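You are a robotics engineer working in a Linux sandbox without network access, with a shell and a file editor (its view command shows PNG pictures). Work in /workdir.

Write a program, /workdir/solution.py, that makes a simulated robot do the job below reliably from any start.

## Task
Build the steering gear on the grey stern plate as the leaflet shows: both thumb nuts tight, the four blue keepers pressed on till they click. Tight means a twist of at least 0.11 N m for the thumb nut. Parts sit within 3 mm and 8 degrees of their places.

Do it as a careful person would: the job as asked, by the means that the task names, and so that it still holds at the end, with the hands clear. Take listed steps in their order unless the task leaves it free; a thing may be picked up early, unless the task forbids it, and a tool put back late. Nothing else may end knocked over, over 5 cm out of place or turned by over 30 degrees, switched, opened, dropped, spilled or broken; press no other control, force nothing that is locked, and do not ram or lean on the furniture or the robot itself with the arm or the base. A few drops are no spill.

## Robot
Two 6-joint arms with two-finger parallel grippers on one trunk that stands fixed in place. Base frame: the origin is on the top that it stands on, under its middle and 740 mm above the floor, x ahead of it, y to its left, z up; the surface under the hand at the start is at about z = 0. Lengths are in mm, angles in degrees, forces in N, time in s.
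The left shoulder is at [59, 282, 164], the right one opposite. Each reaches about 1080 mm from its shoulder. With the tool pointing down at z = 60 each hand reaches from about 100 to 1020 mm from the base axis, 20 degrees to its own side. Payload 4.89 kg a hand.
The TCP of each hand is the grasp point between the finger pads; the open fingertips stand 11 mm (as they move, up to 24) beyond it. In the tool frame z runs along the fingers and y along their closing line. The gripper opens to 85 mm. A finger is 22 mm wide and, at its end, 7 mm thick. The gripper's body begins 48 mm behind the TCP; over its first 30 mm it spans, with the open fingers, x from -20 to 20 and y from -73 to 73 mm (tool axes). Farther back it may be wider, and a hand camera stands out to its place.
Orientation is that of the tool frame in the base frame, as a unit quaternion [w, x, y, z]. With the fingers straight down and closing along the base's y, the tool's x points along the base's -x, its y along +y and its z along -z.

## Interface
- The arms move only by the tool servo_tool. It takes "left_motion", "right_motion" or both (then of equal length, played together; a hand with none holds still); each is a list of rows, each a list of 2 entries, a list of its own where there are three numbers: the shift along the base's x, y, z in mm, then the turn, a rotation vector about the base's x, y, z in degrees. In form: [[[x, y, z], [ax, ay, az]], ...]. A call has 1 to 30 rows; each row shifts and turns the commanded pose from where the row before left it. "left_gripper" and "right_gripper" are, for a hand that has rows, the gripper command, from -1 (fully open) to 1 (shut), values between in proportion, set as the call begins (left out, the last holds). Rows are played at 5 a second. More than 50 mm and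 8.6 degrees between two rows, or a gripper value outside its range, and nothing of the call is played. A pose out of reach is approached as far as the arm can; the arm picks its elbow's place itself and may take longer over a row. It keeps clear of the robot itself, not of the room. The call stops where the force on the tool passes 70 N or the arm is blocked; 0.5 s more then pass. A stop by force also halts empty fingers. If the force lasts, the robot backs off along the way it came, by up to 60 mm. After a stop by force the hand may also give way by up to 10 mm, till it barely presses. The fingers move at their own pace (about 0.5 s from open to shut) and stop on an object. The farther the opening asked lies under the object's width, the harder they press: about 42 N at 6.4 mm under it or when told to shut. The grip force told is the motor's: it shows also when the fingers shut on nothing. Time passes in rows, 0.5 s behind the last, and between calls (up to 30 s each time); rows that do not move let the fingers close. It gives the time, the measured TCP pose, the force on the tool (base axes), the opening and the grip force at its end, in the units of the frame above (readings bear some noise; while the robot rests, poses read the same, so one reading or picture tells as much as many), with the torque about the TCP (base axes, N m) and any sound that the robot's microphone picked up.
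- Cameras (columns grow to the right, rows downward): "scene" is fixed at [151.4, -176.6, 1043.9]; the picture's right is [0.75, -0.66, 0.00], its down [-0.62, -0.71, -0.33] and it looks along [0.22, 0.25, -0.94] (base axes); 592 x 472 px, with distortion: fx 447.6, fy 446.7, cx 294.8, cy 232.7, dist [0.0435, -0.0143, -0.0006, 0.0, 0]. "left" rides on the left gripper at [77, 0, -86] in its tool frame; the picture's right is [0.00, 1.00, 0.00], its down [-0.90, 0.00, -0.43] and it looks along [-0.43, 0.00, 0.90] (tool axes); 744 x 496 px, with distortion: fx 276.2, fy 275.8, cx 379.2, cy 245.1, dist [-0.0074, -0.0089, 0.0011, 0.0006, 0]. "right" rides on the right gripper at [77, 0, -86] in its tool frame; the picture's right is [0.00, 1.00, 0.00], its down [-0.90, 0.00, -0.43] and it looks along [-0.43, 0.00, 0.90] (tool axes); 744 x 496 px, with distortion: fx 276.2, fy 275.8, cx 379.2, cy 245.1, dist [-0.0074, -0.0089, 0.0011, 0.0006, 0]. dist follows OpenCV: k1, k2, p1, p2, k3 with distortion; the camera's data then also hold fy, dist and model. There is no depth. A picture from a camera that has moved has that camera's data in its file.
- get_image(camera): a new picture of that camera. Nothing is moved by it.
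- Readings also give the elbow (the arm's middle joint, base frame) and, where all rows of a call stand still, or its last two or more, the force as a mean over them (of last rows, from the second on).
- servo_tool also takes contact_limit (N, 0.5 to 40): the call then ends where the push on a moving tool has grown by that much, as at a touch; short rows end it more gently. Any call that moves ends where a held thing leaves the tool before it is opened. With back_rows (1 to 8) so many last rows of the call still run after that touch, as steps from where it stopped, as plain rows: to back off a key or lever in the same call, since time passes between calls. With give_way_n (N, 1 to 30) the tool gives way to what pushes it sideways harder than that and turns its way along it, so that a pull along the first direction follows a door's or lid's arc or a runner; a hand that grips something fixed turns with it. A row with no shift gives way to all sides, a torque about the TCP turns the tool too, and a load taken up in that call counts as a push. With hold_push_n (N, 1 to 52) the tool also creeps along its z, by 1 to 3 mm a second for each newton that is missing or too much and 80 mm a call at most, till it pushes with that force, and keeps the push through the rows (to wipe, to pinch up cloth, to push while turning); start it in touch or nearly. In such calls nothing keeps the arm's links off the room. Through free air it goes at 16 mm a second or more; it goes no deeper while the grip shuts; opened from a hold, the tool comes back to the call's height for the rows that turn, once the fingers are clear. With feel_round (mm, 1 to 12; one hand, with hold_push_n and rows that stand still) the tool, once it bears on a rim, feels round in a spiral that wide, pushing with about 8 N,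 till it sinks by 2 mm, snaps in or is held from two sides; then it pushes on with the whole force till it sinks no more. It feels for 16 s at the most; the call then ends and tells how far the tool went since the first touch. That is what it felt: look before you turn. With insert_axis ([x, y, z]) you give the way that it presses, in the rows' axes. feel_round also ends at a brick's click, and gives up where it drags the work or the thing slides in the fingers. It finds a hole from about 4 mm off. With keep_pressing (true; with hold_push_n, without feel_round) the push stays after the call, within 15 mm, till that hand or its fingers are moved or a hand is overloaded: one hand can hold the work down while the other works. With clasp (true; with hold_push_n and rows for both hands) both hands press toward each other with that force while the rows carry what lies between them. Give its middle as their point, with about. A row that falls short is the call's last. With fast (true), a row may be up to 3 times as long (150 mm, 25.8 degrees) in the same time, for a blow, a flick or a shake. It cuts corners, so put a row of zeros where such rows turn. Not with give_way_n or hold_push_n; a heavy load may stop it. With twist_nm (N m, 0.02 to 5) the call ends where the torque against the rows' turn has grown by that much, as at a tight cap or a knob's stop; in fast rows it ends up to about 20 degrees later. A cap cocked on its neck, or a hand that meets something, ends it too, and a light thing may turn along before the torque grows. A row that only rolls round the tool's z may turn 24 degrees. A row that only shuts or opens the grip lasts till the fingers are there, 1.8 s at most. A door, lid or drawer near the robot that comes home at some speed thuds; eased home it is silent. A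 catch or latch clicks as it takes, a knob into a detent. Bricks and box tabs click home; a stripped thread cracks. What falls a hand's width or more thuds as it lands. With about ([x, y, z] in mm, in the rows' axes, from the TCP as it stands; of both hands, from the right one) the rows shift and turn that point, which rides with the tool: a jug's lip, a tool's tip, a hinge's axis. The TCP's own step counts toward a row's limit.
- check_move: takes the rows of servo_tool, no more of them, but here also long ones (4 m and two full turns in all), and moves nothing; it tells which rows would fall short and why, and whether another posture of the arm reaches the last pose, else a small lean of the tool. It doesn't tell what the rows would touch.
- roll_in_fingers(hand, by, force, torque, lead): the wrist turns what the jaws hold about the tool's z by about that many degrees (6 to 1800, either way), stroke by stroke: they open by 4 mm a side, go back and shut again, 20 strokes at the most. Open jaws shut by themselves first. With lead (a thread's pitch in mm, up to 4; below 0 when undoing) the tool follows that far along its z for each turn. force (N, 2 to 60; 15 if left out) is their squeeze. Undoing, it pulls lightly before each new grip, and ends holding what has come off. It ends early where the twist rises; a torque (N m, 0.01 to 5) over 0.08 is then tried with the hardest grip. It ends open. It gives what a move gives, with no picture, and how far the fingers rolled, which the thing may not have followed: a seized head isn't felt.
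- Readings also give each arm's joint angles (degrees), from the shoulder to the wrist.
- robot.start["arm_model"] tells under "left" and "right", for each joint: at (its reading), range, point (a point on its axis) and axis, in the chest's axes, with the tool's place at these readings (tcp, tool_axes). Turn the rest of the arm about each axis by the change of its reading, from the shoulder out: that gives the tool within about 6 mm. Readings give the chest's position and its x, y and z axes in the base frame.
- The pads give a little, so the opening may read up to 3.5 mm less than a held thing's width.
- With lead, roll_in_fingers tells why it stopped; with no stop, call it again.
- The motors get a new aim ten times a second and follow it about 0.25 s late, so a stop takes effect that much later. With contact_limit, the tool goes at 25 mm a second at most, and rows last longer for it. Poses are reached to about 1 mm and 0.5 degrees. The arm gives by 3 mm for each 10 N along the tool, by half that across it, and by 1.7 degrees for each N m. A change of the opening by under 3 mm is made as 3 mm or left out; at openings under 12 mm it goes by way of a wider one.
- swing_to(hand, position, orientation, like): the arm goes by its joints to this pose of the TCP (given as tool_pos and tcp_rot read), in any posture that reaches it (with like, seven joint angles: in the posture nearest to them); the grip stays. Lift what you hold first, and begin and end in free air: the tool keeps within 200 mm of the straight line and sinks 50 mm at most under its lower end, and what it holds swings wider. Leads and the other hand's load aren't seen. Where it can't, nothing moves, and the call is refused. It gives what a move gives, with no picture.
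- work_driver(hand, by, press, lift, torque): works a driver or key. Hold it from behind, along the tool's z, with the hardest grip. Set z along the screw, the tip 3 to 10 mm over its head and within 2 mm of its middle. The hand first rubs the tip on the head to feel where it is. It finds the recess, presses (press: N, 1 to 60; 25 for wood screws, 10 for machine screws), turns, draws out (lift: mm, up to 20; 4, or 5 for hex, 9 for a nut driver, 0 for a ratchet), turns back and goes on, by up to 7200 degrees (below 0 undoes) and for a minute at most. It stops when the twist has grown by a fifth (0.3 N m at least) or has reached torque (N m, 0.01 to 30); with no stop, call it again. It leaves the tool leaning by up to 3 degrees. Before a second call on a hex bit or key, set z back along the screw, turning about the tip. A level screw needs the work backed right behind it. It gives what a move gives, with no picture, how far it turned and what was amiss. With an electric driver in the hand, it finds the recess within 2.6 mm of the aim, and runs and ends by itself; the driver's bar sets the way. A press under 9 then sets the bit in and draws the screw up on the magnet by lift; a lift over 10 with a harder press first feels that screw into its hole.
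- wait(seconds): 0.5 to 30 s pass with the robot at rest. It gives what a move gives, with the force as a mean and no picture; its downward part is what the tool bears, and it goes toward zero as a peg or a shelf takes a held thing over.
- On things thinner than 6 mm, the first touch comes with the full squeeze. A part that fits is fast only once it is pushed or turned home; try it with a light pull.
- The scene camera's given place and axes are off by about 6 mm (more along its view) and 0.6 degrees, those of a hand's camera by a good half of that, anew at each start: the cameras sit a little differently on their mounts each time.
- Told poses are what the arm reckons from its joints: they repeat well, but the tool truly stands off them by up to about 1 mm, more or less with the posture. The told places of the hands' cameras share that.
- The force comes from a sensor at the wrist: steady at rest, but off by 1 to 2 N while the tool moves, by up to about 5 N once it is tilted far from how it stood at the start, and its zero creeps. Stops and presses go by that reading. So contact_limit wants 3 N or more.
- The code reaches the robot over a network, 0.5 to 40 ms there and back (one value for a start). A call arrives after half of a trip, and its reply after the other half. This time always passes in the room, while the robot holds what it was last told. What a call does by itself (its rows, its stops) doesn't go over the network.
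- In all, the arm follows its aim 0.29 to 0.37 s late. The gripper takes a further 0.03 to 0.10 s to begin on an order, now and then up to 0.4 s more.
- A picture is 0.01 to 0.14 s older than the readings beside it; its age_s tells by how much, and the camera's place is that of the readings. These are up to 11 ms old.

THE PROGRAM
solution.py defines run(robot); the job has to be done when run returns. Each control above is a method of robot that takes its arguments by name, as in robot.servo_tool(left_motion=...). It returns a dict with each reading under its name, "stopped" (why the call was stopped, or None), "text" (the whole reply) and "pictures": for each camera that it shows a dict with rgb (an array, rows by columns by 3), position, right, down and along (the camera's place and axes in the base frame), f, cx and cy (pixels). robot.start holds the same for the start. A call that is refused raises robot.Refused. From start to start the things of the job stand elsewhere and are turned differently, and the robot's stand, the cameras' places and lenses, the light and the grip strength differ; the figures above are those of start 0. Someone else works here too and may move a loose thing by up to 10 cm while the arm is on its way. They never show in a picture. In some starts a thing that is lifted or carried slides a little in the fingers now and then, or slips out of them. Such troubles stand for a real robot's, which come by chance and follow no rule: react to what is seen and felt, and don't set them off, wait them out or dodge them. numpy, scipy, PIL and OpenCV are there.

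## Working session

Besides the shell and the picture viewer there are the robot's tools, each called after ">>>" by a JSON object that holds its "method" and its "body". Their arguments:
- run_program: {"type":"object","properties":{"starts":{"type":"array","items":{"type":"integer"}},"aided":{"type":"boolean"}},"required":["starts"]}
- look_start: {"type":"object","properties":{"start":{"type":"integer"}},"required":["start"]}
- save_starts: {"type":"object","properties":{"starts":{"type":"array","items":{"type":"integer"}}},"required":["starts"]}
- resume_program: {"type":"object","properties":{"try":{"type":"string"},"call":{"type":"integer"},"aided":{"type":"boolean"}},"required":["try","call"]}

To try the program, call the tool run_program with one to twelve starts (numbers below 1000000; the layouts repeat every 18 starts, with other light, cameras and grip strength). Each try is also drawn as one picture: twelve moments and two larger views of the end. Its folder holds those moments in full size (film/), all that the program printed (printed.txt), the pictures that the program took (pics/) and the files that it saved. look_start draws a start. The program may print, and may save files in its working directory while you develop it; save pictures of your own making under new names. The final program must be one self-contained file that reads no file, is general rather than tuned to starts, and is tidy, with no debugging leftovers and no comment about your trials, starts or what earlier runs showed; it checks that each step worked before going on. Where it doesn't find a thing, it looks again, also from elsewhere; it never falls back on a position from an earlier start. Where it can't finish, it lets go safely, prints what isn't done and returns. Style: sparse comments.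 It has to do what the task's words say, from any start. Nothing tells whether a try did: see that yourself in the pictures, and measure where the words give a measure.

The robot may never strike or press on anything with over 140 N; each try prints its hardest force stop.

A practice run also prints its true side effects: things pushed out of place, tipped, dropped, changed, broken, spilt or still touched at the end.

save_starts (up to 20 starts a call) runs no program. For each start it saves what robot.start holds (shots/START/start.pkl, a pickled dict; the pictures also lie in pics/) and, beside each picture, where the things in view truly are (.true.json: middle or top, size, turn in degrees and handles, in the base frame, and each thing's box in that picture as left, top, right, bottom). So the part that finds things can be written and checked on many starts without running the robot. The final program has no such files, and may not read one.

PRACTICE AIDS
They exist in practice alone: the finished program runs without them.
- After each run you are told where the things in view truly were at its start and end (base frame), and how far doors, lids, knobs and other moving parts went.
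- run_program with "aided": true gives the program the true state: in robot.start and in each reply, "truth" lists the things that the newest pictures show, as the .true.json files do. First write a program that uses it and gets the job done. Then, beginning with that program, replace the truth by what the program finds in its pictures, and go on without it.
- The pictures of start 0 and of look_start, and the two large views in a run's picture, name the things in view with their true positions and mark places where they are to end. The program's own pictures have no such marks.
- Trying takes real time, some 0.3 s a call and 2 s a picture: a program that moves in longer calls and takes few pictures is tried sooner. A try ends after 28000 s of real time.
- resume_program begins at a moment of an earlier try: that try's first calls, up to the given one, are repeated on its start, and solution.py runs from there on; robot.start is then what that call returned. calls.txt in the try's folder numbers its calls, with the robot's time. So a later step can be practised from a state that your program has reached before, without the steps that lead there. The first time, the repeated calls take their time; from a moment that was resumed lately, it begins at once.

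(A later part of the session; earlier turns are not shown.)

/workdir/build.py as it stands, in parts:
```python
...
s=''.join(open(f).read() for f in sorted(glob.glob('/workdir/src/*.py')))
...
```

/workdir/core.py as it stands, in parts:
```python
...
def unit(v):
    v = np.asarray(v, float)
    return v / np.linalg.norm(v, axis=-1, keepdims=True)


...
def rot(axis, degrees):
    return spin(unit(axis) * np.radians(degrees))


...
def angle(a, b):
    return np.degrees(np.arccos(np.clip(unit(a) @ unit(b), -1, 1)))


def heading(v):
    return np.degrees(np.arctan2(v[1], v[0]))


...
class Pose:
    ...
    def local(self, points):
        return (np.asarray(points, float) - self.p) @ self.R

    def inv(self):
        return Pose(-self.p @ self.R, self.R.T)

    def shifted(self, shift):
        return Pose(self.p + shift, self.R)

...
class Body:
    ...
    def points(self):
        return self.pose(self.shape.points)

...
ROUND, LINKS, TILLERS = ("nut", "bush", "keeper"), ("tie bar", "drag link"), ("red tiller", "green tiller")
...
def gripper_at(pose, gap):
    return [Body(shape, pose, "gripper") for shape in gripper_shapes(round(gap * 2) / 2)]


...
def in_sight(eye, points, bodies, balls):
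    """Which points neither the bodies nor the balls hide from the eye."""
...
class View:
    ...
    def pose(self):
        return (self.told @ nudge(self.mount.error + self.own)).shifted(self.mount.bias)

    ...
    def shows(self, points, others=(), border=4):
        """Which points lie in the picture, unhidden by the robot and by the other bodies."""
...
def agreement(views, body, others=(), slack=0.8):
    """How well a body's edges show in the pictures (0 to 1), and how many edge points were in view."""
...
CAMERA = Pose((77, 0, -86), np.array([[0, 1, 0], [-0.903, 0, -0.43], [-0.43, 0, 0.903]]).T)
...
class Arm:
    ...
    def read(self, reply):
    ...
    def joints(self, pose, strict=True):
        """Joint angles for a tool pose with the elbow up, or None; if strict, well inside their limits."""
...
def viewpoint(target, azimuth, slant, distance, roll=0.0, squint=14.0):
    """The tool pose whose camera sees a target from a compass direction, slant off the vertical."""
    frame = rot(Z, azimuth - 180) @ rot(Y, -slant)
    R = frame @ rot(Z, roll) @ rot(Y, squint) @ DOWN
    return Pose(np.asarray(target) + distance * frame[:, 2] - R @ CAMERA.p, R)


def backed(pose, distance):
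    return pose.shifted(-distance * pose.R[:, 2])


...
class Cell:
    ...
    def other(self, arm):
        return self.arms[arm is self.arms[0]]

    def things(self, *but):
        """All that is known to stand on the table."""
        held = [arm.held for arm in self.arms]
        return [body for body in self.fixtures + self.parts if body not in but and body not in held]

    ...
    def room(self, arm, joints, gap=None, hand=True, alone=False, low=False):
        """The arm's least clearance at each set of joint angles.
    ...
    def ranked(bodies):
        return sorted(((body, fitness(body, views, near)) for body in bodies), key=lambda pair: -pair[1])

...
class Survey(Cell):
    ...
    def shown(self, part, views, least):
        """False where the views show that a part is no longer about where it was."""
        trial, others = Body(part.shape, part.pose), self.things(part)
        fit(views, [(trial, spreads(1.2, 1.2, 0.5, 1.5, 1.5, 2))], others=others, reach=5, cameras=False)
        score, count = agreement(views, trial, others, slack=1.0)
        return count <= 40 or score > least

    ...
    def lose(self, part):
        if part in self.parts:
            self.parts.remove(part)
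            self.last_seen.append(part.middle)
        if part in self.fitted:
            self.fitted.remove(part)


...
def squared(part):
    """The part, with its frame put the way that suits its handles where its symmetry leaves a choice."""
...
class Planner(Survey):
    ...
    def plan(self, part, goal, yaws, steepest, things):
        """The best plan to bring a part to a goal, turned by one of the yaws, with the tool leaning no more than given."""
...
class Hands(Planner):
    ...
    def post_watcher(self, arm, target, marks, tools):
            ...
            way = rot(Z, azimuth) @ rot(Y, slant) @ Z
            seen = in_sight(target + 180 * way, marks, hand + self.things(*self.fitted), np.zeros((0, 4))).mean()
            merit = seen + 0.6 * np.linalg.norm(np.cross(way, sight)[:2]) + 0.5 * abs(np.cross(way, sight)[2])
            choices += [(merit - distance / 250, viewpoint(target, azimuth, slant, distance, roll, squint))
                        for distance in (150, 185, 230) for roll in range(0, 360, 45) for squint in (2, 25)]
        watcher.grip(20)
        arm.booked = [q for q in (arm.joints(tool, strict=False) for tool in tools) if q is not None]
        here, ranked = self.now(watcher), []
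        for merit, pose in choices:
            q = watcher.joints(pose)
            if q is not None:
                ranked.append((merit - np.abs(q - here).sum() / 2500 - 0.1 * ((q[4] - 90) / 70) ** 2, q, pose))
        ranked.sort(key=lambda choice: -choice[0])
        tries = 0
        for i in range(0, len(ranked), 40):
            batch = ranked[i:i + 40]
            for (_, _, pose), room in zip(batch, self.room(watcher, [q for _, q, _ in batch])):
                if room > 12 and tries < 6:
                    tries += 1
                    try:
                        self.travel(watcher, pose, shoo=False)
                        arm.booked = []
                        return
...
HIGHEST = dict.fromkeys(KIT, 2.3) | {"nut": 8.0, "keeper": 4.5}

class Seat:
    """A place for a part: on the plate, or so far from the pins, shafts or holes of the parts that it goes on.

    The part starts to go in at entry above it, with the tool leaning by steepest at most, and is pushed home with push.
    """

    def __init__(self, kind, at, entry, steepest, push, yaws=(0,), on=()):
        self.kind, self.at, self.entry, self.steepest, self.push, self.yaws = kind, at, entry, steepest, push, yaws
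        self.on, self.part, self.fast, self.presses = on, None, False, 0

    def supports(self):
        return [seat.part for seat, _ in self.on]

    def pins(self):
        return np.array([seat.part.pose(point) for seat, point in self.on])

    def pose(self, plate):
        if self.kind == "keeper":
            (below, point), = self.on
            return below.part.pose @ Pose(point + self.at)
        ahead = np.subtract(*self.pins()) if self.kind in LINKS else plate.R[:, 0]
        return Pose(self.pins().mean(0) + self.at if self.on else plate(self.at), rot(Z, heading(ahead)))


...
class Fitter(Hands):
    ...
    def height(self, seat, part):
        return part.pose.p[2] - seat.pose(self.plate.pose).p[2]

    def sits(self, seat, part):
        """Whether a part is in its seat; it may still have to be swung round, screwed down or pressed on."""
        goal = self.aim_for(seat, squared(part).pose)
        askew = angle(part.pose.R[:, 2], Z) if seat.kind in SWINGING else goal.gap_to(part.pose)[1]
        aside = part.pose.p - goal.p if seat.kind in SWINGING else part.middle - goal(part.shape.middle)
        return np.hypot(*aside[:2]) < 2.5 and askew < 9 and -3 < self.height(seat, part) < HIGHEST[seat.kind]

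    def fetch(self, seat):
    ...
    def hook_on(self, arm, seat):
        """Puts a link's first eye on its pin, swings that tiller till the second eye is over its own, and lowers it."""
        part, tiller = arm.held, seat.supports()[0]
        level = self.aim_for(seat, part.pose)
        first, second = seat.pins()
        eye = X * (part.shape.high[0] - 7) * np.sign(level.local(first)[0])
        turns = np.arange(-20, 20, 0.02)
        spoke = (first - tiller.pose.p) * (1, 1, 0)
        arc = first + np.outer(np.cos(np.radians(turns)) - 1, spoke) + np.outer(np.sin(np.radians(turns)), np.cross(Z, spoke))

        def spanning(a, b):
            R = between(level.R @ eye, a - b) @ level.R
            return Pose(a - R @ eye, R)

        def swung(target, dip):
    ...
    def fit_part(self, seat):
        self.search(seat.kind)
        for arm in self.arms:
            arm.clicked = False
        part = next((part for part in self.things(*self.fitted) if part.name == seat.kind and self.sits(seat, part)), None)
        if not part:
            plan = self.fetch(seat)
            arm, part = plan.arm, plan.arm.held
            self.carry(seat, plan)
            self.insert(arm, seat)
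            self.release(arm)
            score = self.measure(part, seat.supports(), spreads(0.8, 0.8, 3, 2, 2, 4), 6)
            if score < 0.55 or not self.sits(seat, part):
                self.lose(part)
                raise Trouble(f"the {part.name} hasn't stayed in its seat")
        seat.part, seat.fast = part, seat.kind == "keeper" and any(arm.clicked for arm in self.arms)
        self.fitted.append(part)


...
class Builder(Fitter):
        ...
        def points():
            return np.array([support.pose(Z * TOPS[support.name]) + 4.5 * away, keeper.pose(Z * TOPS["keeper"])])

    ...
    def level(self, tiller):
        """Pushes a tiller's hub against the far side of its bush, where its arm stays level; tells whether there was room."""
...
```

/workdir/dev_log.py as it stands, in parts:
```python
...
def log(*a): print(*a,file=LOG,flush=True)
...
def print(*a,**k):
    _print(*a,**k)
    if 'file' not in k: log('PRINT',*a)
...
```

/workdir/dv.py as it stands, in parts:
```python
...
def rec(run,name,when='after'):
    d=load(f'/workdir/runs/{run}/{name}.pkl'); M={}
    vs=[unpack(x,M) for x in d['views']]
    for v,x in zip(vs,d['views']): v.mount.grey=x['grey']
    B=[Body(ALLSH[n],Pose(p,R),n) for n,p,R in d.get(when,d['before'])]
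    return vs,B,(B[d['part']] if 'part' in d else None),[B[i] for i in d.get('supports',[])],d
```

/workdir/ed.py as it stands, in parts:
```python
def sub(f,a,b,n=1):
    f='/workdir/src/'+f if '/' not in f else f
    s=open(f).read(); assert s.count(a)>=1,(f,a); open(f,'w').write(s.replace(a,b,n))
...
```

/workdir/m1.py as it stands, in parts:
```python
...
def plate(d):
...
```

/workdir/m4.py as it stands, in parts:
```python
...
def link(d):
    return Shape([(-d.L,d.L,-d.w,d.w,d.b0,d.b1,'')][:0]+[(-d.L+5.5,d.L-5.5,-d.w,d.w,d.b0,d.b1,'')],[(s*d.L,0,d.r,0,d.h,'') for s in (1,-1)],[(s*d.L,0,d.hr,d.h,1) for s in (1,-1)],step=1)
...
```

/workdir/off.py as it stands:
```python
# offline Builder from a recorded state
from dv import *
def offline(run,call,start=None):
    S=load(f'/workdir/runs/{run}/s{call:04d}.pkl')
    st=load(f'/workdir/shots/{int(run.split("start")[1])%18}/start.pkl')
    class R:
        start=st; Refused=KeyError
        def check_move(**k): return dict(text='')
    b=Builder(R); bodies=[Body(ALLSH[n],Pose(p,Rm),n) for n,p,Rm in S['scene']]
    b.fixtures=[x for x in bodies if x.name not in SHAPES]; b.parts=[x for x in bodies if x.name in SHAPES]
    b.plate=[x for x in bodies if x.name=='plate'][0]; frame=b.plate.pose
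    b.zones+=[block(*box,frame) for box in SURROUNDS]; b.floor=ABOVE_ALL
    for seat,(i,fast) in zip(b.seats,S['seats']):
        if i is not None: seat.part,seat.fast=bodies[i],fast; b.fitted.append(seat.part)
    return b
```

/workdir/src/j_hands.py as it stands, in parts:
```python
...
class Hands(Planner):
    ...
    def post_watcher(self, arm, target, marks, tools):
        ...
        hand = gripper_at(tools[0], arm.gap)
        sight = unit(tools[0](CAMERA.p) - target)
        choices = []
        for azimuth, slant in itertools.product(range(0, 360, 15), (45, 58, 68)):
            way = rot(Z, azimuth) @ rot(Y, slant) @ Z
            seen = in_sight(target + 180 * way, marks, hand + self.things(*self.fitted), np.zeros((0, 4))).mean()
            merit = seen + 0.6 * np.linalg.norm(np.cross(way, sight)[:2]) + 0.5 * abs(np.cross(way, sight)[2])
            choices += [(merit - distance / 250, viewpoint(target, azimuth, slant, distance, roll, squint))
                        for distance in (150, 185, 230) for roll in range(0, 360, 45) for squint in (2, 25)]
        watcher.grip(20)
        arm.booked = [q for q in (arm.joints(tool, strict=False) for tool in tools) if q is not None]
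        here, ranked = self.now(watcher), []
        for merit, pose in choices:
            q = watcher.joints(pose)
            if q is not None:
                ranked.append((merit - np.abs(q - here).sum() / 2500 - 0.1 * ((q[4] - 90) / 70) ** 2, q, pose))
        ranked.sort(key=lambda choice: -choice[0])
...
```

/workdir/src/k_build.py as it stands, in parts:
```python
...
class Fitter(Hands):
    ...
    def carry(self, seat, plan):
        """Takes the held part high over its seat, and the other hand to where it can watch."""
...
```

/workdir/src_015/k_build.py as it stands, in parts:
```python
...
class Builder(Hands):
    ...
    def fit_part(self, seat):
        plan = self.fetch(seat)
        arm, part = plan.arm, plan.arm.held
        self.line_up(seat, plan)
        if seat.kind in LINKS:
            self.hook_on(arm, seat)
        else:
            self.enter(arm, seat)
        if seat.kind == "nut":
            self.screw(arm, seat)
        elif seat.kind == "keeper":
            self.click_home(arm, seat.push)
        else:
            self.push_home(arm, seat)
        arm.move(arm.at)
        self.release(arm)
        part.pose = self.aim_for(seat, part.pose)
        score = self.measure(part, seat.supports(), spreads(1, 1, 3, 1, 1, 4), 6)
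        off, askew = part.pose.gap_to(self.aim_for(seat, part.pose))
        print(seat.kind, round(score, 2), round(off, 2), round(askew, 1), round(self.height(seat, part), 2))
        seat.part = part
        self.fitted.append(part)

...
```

```bash
cd /workdir && export OMP_NUM_THREADS=1 && cat src/h_survey.py | sed -n 60,140p; grep -n "def shows" -A14 src/d_vision.py
```

```text
            raise Trouble(f"the {arm.side} camera doesn't show the plate clearly")
        if arm is self.arms[0]:
            self.plate.pose = seen.pose.shifted(-Z * seen.pose((-50, 0, 0))[2])
        shift = self.plate.pose((-50, 0, 50)) - seen.pose((-50, 0, 50))
        arm.mount.bias += shift
        arm.aim, arm.at = arm.aim.shifted(shift), arm.at.shifted(shift)
        arm.mount.grey = plate_grey(views, self.plate)
        return views

    def sweep(self, turn):
        """Pictures of the whole work place from above."""
        views = []
        for arm in self.arms:
            rows = (20, 200) if arm.side == "left" else (-160, -350)
            for x, y in [(x, rows[0]) for x in (-210, -30, 150)] + [(x, rows[1]) for x in (150, -30, -210)]:
                target = self.plate.pose((x, y, 0))
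                azimuth = (60 if x > 0 else 100) * outward(arm) + turn
                views += self.look_from((hand, viewpoint(target, azimuth + swing, slant, distance))
                                        for hand in (arm, self.other(arm)) for slant, distance in ((14, 290), (28, 340))
                                        for swing in (0, 30, -30, 60, -60, 90, -90, 130, -130, 180))
        return views

    def look_round(self, point, distance, level=10.0):
        """Pictures of a spot from four sides."""
        target = np.r_[point[:2], level]
        arms = sorted(self.arms, key=lambda arm: -outward(arm) * point[1])
        views = []
        for azimuth in (45, 135, 225, 315):
            views += self.look_from((arm, viewpoint(target, azimuth * outward(arms[0]) + swing, slant, distance + back))
                                    for slant, back in ((30, 0), (15, 30), (25, 100)) for arm in arms
                                    for swing in (0, 25, -25))
        return views

    def missing(self):
        counts = {kind: count - sum(part.name == kind for part in self.parts) for kind, count in KIT.items()}
        return {kind: count for kind, count in counts.items() if count}

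    def shown(self, part, views, least):
        """False where the views show that a part is no longer about where it was."""
        trial, others = Body(part.shape, part.pose), self.things(part)
        fit(views, [(trial, spreads(1.2, 1.2, 0.5, 1.5, 1.5, 2))], others=others, reach=5, cameras=False)
        score, count = agreement(views, trial, others, slack=1.0)
        return count <= 40 or score > least

    def gather(self, views, low, high):
        """Takes note of the parts that have gone from between two corners, or surely show there; tells doubtful ones."""
        for part in self.things(*self.fixtures, *self.fitted):
            if (part.middle > low - 30)[:2].all() and (part.middle < high + 30)[:2].all():
                close = [view for view in views if view.scale(part.middle) > 0.7]
                if not self.shown(part, best_views(close, part, self.things(part), 4), 0.45):
                    self.parts.remove(part)
        doubtful = []
        for part, sureness in find_parts(views, self.things(), self.missing(), np.r_[low[:2], 1.5], np.r_[high[:2], 92]):
            part.views = best_views(views, part, self.things(), 4)
            (self.parts if sureness > SURE else doubtful).append(part)
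        return doubtful

    def search_near(self, point, reach, distance):
        if self.missing():
            return self.gather(self.look_round(point, distance), point - reach, point + reach)
        return []

    def search(self, kind=None):
        """Looks for lost parts where they were last seen, then all over till one of a kind, or else every one, is known."""
        while self.last_seen:
            for part in self.search_near(self.last_seen.pop(), 200, 260):
                self.search_near(part.middle, 70, 200)
        for _ in range(3):
            if not self.missing() or any(part.name == kind for part in self.things(*self.fitted)):
                return
            views, self.views = self.sweep(next(self.turns)) + self.views, []
            middle = self.plate.pose.p
            for part in self.gather(views, np.maximum(middle - (400, 520, 0), (10, -600, 0)), middle + (330, 380, 0)):
                self.search_near(part.middle, 70, 200)

    def lose(self, part):
        if part in self.parts:
            self.parts.remove(part)
            self.last_seen.append(part.middle)
        if part in self.fitted:
            self.fitted.remove(part)
104:    def shows(self, points, others=(), border=4):
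105-        """Which points lie in the picture, unhidden by the robot and by the other bodies."""
106-        points = np.reshape(points, (-1, 3))
107-        pose = self.pose
108-        local = pose.local(points)
109-        uv = self.pixels(local)
110-        seen = (local[:, 2] > 20) & (uv > border).all(1) & (uv < self.size - 1 - border).all(1)
111-        seen[seen] = in_sight(pose.p, points[seen], itertools.chain(self.blockers, others), self.balls)
112-        return seen
113-
114-    def depths(self, bodies, step=3):
115-        """For every few pixels: how far off and how high the first known thing is, and which (-1 table, -2 robot)."""
116-        grid = np.stack(np.meshgrid(*[np.arange(step // 2, n + step // 2, step) for n in self.size]), -1)
117-        rays, eye = self.rays(grid), self.pose.p
118-        depth, which = eye[2] / np.maximum(-rays[:, 2], 1e-3), np.full(len(rays), -1)
```

```bash
cd /workdir && export OMP_NUM_THREADS=1 && python3 - <<'E'
from ed import *
sub('src/j_hands.py','''        for merit, pose in choices:
            q = watcher.joints(pose)
            if q is not None:
                ranked.append((merit - np.abs(q - here).sum() / 2500 - 0.1 * ((q[4] - 90) / 70) ** 2, q, pose))
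''','''        for merit, pose in choices:
            q = watcher.joints(pose)
            if q is not None:
                across, down, depth = (pose @ CAMERA).local(marks).T
                merit -= 2 * np.mean((np.abs(across) > 1.15 * depth) | (down < -0.75 * depth) | (down > 0.3 * depth))
                ranked.append((merit - np.abs(q - here).sum() / 2500 - 0.1 * ((q[4] - 90) / 70) ** 2, q, pose))
''')
sub('src/k_build.py','''        return np.hypot(*aside[:2]) < 2.5 and askew < 9 and -3 < self.height(seat, part) < HIGHEST[seat.kind]
''','''        if seat.kind in LINKS and abs(np.linalg.norm(np.subtract(*seat.pins())) - 2 * eye_of(part)[0]) > 4:
            return False
        return np.hypot(*aside[:2]) < 2.5 and askew < 9 and -3 < self.height(seat, part) < HIGHEST[seat.kind]
''')
sub('src/k_build.py','''        eye = X * (part.shape.high[0] - 7) * np.sign(level.local(first)[0])
''','''        eye = eye_of(part) * np.sign(level.local(first)[0])
''')
sub('src/k_build.py','''class Seat:
''','''def eye_of(link):
    return X * (link.shape.high[0] - 7)


class Seat:
''')
sub('src/k_build.py','''            if score < 0.55 or not self.sits(seat, part):
                self.lose(part)
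''','''            shifted = seat.kind in LINKS and not all(self.shown(body, part.views, 0.58) for body in seat.supports())
            if score < 0.55 or shifted or not self.sits(seat, part):
                self.lose(part)
''')
E
python3 build.py dev_log.py && cat > t49.py <<'E'
from dv import *
import re
# where the held part falls in the watcher's picture, in past runs
for f in sorted(glob.glob('runs/030_start*/log.txt')):
    run=f.split('/')[1]; L=open(f).read().split('\n'); out=[]
    for i,l in enumerate(L):
        m=re.match(r'MEASURE (m\d+) (tie bar|drag link|servo|green tiller|red tiller)',l)
        if m and 'fit_part' in ''.join(L[i-3:i]):
            vs,B,part,sup,d=rec(run,m[1])
            v=max(vs,key=lambda v:np.linalg.norm((v.told@CAMERA.inv()).p-part.middle)) 
            v=max(vs,key=lambda v:angle(v.told.R[:,2],-Z)) if m[2] in LINKS else v
            a,dn,dep=v.pose.local(part.points+Z*14).T
            out.append(f"{m[2][:3]} {np.abs(a/dep).max():.2f} {(dn/dep).min():.2f}..{(dn/dep).max():.2f} {v.shows(part.points+Z*14).mean():.2f}")
            if m[2]=='tie bar':
                b=Builder.__new__(Builder); b.fixtures=B; b.parts=[]; b.arms=[]
                out.append(str([bool(b.shown(s,vs,0.58)) for s in sup]))
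    print(run[4:],' | '.join(out))
E
python3 t49.py 2>&1 | tail -12 | cut -c1-250; python3 - <<'E'
from core import *
for sq in (2,14,25):
    p=viewpoint((0,0,0),0,45,150,0,sq); l=(p@CAMERA).local(np.zeros(3)); print(sq,(l[:2]/l[2]).round(2))
l=CAMERA.local(np.array([[0,0,24.],[11,0,24],[11,0,-13]])); print(l[:,1]/l[:,2])
E
```

```text
start50 ser 0.35 -0.79..-0.20 0.82 | red 0.28 -0.75..-0.38 1.00 | gre 0.29 -0.79..-0.18 1.00 | tie 0.16 -1.05..-0.07 0.75 | [True, True] | dra 0.06 -0.94..-0.17 0.88
start51 ser 0.32 -0.83..-0.20 0.87 | red 0.20 -0.07..0.06 1.00 | gre 0.36 -0.66..-0.42 0.97 | tie 0.11 -1.00..-0.08 0.83 | [True, True] | dra 0.11 -0.89..-0.16 0.98
start52 ser 0.23 -0.29..0.07 0.77 | red 0.20 -0.69..-0.32 1.00 | gre 0.39 -0.83..-0.42 1.00 | tie 0.08 -0.97..-0.07 0.87 | [True, True] | dra 0.09 -0.96..-0.19 0.89
start53 ser 0.30 -0.83..-0.21 0.87 | red 0.17 -0.75..-0.32 1.00 | gre 0.40 -0.78..-0.42 0.98 | tie 0.09 -1.01..-0.08 0.82 | [True, True] | dra 0.11 -0.93..-0.18 0.94
start57 ser 0.39 -0.53..-0.32 1.00 | red 0.27 -0.58..-0.31 1.00 | gre 0.36 -0.58..-0.33 1.00 | tie 0.10 -1.00..-0.08 0.84 | [True, True] | dra 0.11 -0.92..-0.18 0.89
start58 ser 0.40 -0.55..-0.33 1.00 | red 0.25 -0.65..-0.30 1.00 | gre 0.35 -0.64..-0.42 0.97 | tie 0.20 -1.06..-0.11 0.79 | [True, True] | dra 0.19 -0.73..-0.28 1.00 | tie 0.11 -1.03..-0.08 0.81 | [True, True]
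start59 ser 0.43 -0.54..-0.32 1.00 | red 0.23 -0.74..-0.37 1.00 | gre 0.31 -0.80..-0.34 1.00 | tie 0.09 -1.00..-0.06 0.79 | [True, True] | dra 0.07 -0.72..-0.14 1.00
start61 ser 0.33 -0.74..-0.18 0.81 | red 0.41 -0.58..-0.31 1.00 | gre 0.34 -0.74..-0.22 1.00 | tie 0.07 -0.96..-0.05 0.91 | [True, True] | dra 0.08 -0.74..-0.15 1.00
start63 ser 0.33 -0.72..-0.14 0.89 | red 0.25 -0.74..-0.37 1.00 | gre 0.20 -0.85..-0.24 1.00 | tie 0.09 -0.95..-0.07 0.92 | [True, True] | dra 0.12 -0.87..-0.16 1.00
2 [ 0.   -0.43]
14 [ 0.  -0.2]
25 [ 0.   -0.01]
[0.16785714 0.0962963  0.29913361]
```

```bash
cd /workdir && export OMP_NUM_THREADS=1 && python3 - <<'E'
from ed import *
sub('src/j_hands.py','(down < -0.75 * depth) | (down > 0.3 * depth))','(down < -0.8 * depth) | (down > 0.1 * depth))')
sub('src/j_hands.py','for squint in (2, 25)]','for squint in (2, 13, 25)]')
sub('src/k_build.py','''            shifted = seat.kind in LINKS and not all(self.shown(body, part.views, 0.58) for body in seat.supports())
            if score < 0.55 or shifted or not self.sits(seat, part):
''','''            if seat.kind in LINKS:
                score = min(score, *[agreement(part.views, body, self.things(), slack=1.0)[0] for body in seat.supports()])
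            if score < 0.55 or not self.sits(seat, part):
''')
E
python3 build.py dev_log.py && cat > t50.py <<'E'
from off import *
import sys,time
# offline: which watcher pose is chosen for each step
for run in sys.argv[1:]:
    calls=sorted(int(f[-8:-4]) for f in glob.glob(f'runs/{run}/s[0-9]*.pkl')); out=[]
    for call in calls:
        b=offline(run,call)
        seat=next((s for s in b.seats if not s.part),None)
        if not seat: break
        if seat.kind not in ('tie bar','drag link','servo','keeper'): continue
        goal=seat.pose(b.plate.pose); goal=Pose(goal.p,rot(Z,heading(goal.R[:,0])))
        parts=[squared(p) for p in b.things(*b.fitted) if p.name==seat.kind]
        b.costs={}; plan=parts and b.plan(parts[0],goal,seat.yaws,seat.steepest,b.things(parts[0]))
        if not plan: continue
        arm=plan.arm; arm.held=parts[0]; arm.grasp=plan.tool.inv(); arm.gap=plan.width
        def travel(a,g,shoo=True): a.aim=a.at=g
        b.travel=travel
        for a in b.arms: a.grip=lambda g:None
        t=time.time(); b.carry(seat,plan); w=b.other(arm); cam=w.aim@CAMERA
        pts=plan.goal.shifted(Z*seat.entry)(parts[0].shape.points); a,dn,dep=cam.local(pts).T
        out.append(f"{seat.kind[:3]} d{dep.mean():.0f} u{np.abs(a/dep).max():.2f} v{(dn/dep).min():.2f}..{(dn/dep).max():.2f} {time.time()-t:.1f}s")
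    print(run[4:],' | '.join(out))
E
python3 t50.py 030_start58 030_start50 030_start52 2>&1 | tail -8 | cut -c1-330
```

```text
start58 ser d227 u0.25 v-0.49..-0.18 2.3s | tie d232 u0.26 v-0.09..0.00 2.5s | dra d176 u0.29 v-0.45..-0.35 2.3s | kee d173 u0.08 v-0.49..-0.40 2.0s | kee d173 u0.08 v-0.49..-0.40 1.9s | kee d173 u0.08 v-0.49..-0.40 2.3s | kee d173 u0.08 v-0.49..-0.40 1.7s | kee d173 u0.08 v-0.49..-0.40 1.8s
start50 ser d212 u0.27 v-0.79..-0.34 2.6s | tie d233 u0.25 v-0.06..-0.01 2.4s | dra d176 u0.30 v-0.45..-0.36 2.8s | kee d173 u0.08 v-0.49..-0.40 1.7s | kee d176 u0.05 v-0.47..-0.36 1.8s | kee d176 u0.05 v-0.47..-0.36 2.0s | kee d176 u0.05 v-0.47..-0.36 1.8s
start52 ser d214 u0.29 v-0.75..-0.30 3.0s | tie d233 u0.26 v-0.06..-0.02 2.4s | dra d176 u0.30 v-0.45..-0.36 2.4s | kee d173 u0.08 v-0.49..-0.40 2.3s | kee d174 u0.08 v-0.49..-0.40 1.9s | kee d191 u0.06 v-0.05..0.05 1.8s | kee d173 u0.08 v-0.49..-0.40 1.9s
```

```bash
cd /workdir && export OMP_NUM_THREADS=1 && cat > t51.py <<'E'
from off import *
import sys,time
for run,m in (('030_start58','m45'),('030_start50','m55'),('030_start52','m46'),('030_start61','m59')):
    calls=sorted(int(f[-8:-4]) for f in glob.glob(f'runs/{run}/s[0-9]*.pkl'))
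    for call in calls:
        b=offline(run,call)
        seat=next((s for s in b.seats if not s.part),None)
        if seat and seat.kind=='tie bar': break
    goal=seat.pose(b.plate.pose); goal=Pose(goal.p,rot(Z,heading(goal.R[:,0])))
    part=[squared(p) for p in b.things(*b.fitted) if p.name==seat.kind][0]
    b.costs={}; plan=b.plan(part,goal,seat.yaws,seat.steepest,b.things(part))
    arm=plan.arm; arm.held=part; arm.grasp=plan.tool.inv(); arm.gap=plan.width; arm.opening=0
    tool=plan.goal@arm.grasp.inv(); high=seat.entry+14
    tools=[tool.shifted(Z*high),tool,backed(tool,40),tool.shifted(Z*(high+15))]; arm.aim=arm.at=tools[0]
    marks=np.vstack([plan.goal.shifted(Z*rise)(part.shape.points[::25]) for rise in (seat.entry,high)]); target=marks.mean(0)
    w=b.other(arm); w.opening=20; hand=gripper_at(tools[0],arm.gap); sight=unit(tools[0](CAMERA.p)-target)
    arm.booked=[arm.joints(t,strict=False) for t in tools]; res=[]
    for az,sl in itertools.product(range(0,360,15),(45,58,68)):
        way=rot(Z,az)@rot(Y,sl)@Z
        seen=in_sight(target+180*way,marks,hand+b.things(*b.fitted),np.zeros((0,4))).mean()
        merit=seen+0.6*np.linalg.norm(np.cross(way,sight)[:2])+0.5*abs(np.cross(way,sight)[2])
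        for d,roll,sq in itertools.product((150,185,230),range(0,360,45),(2,13,25)):
            pose=viewpoint(target,az,sl,d,roll,sq); q=w.joints(pose)
            if q is None: continue
            a,dn,dep=(pose@CAMERA).local(marks).T
            o=np.mean((np.abs(a)>1.15*dep)|(dn<-0.8*dep)|(dn>0.1*dep))
            res.append((merit-d/250-0.1*((q[4]-90)/70)**2-2*o,o,az,sl,d,roll,sq,q))
    res.sort(key=lambda r:-r[0]); res=res[:900]; room=b.room(w,[r[-1] for r in res])
    print(run,arm.side,[(round(float(r[0]),2),round(float(r[1]),2),*r[2:7]) for r,x in zip(res,room) if x>12][:6])
E
python3 t51.py 2>&1 | tail -8 | cut -c1-330
```

```text
030_start58 right [(0.84, 0.0, 15, 58, 185, 270, 2), (0.82, 0.0, 165, 58, 185, 90, 2), (0.82, 0.0, 30, 58, 185, 270, 2), (0.79, 0.03, 165, 58, 185, 90, 13), (0.78, 0.03, 15, 58, 185, 270, 13), (0.78, 0.0, 345, 58, 185, 90, 13)]
030_start50 right [(0.85, 0.0, 15, 58, 185, 270, 13), (0.83, 0.0, 0, 58, 185, 270, 13), (0.79, 0.0, 345, 58, 185, 90, 2), (0.78, 0.03, 0, 58, 185, 90, 2), (0.76, 0.0, 30, 58, 185, 270, 2), (0.76, 0.03, 150, 58, 185, 270, 2)]
030_start52 left [(0.84, 0.0, 345, 58, 185, 90, 13), (0.81, 0.0, 330, 58, 185, 90, 2), (0.8, 0.0, 180, 58, 185, 270, 13), (0.77, 0.0, 15, 58, 185, 270, 2), (0.73, 0.0, 345, 45, 185, 135, 13), (0.73, 0.03, 15, 58, 185, 270, 13)]
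030_start61 left [(0.85, 0.0, 195, 58, 185, 270, 13), (0.83, 0.0, 345, 58, 185, 90, 13), (0.82, 0.0, 0, 58, 185, 270, 13), (0.82, 0.0, 330, 58, 185, 90, 2), (0.81, 0.0, 0, 58, 185, 90, 13), (0.8, 0.0, 210, 58, 185, 270, 2)]
```

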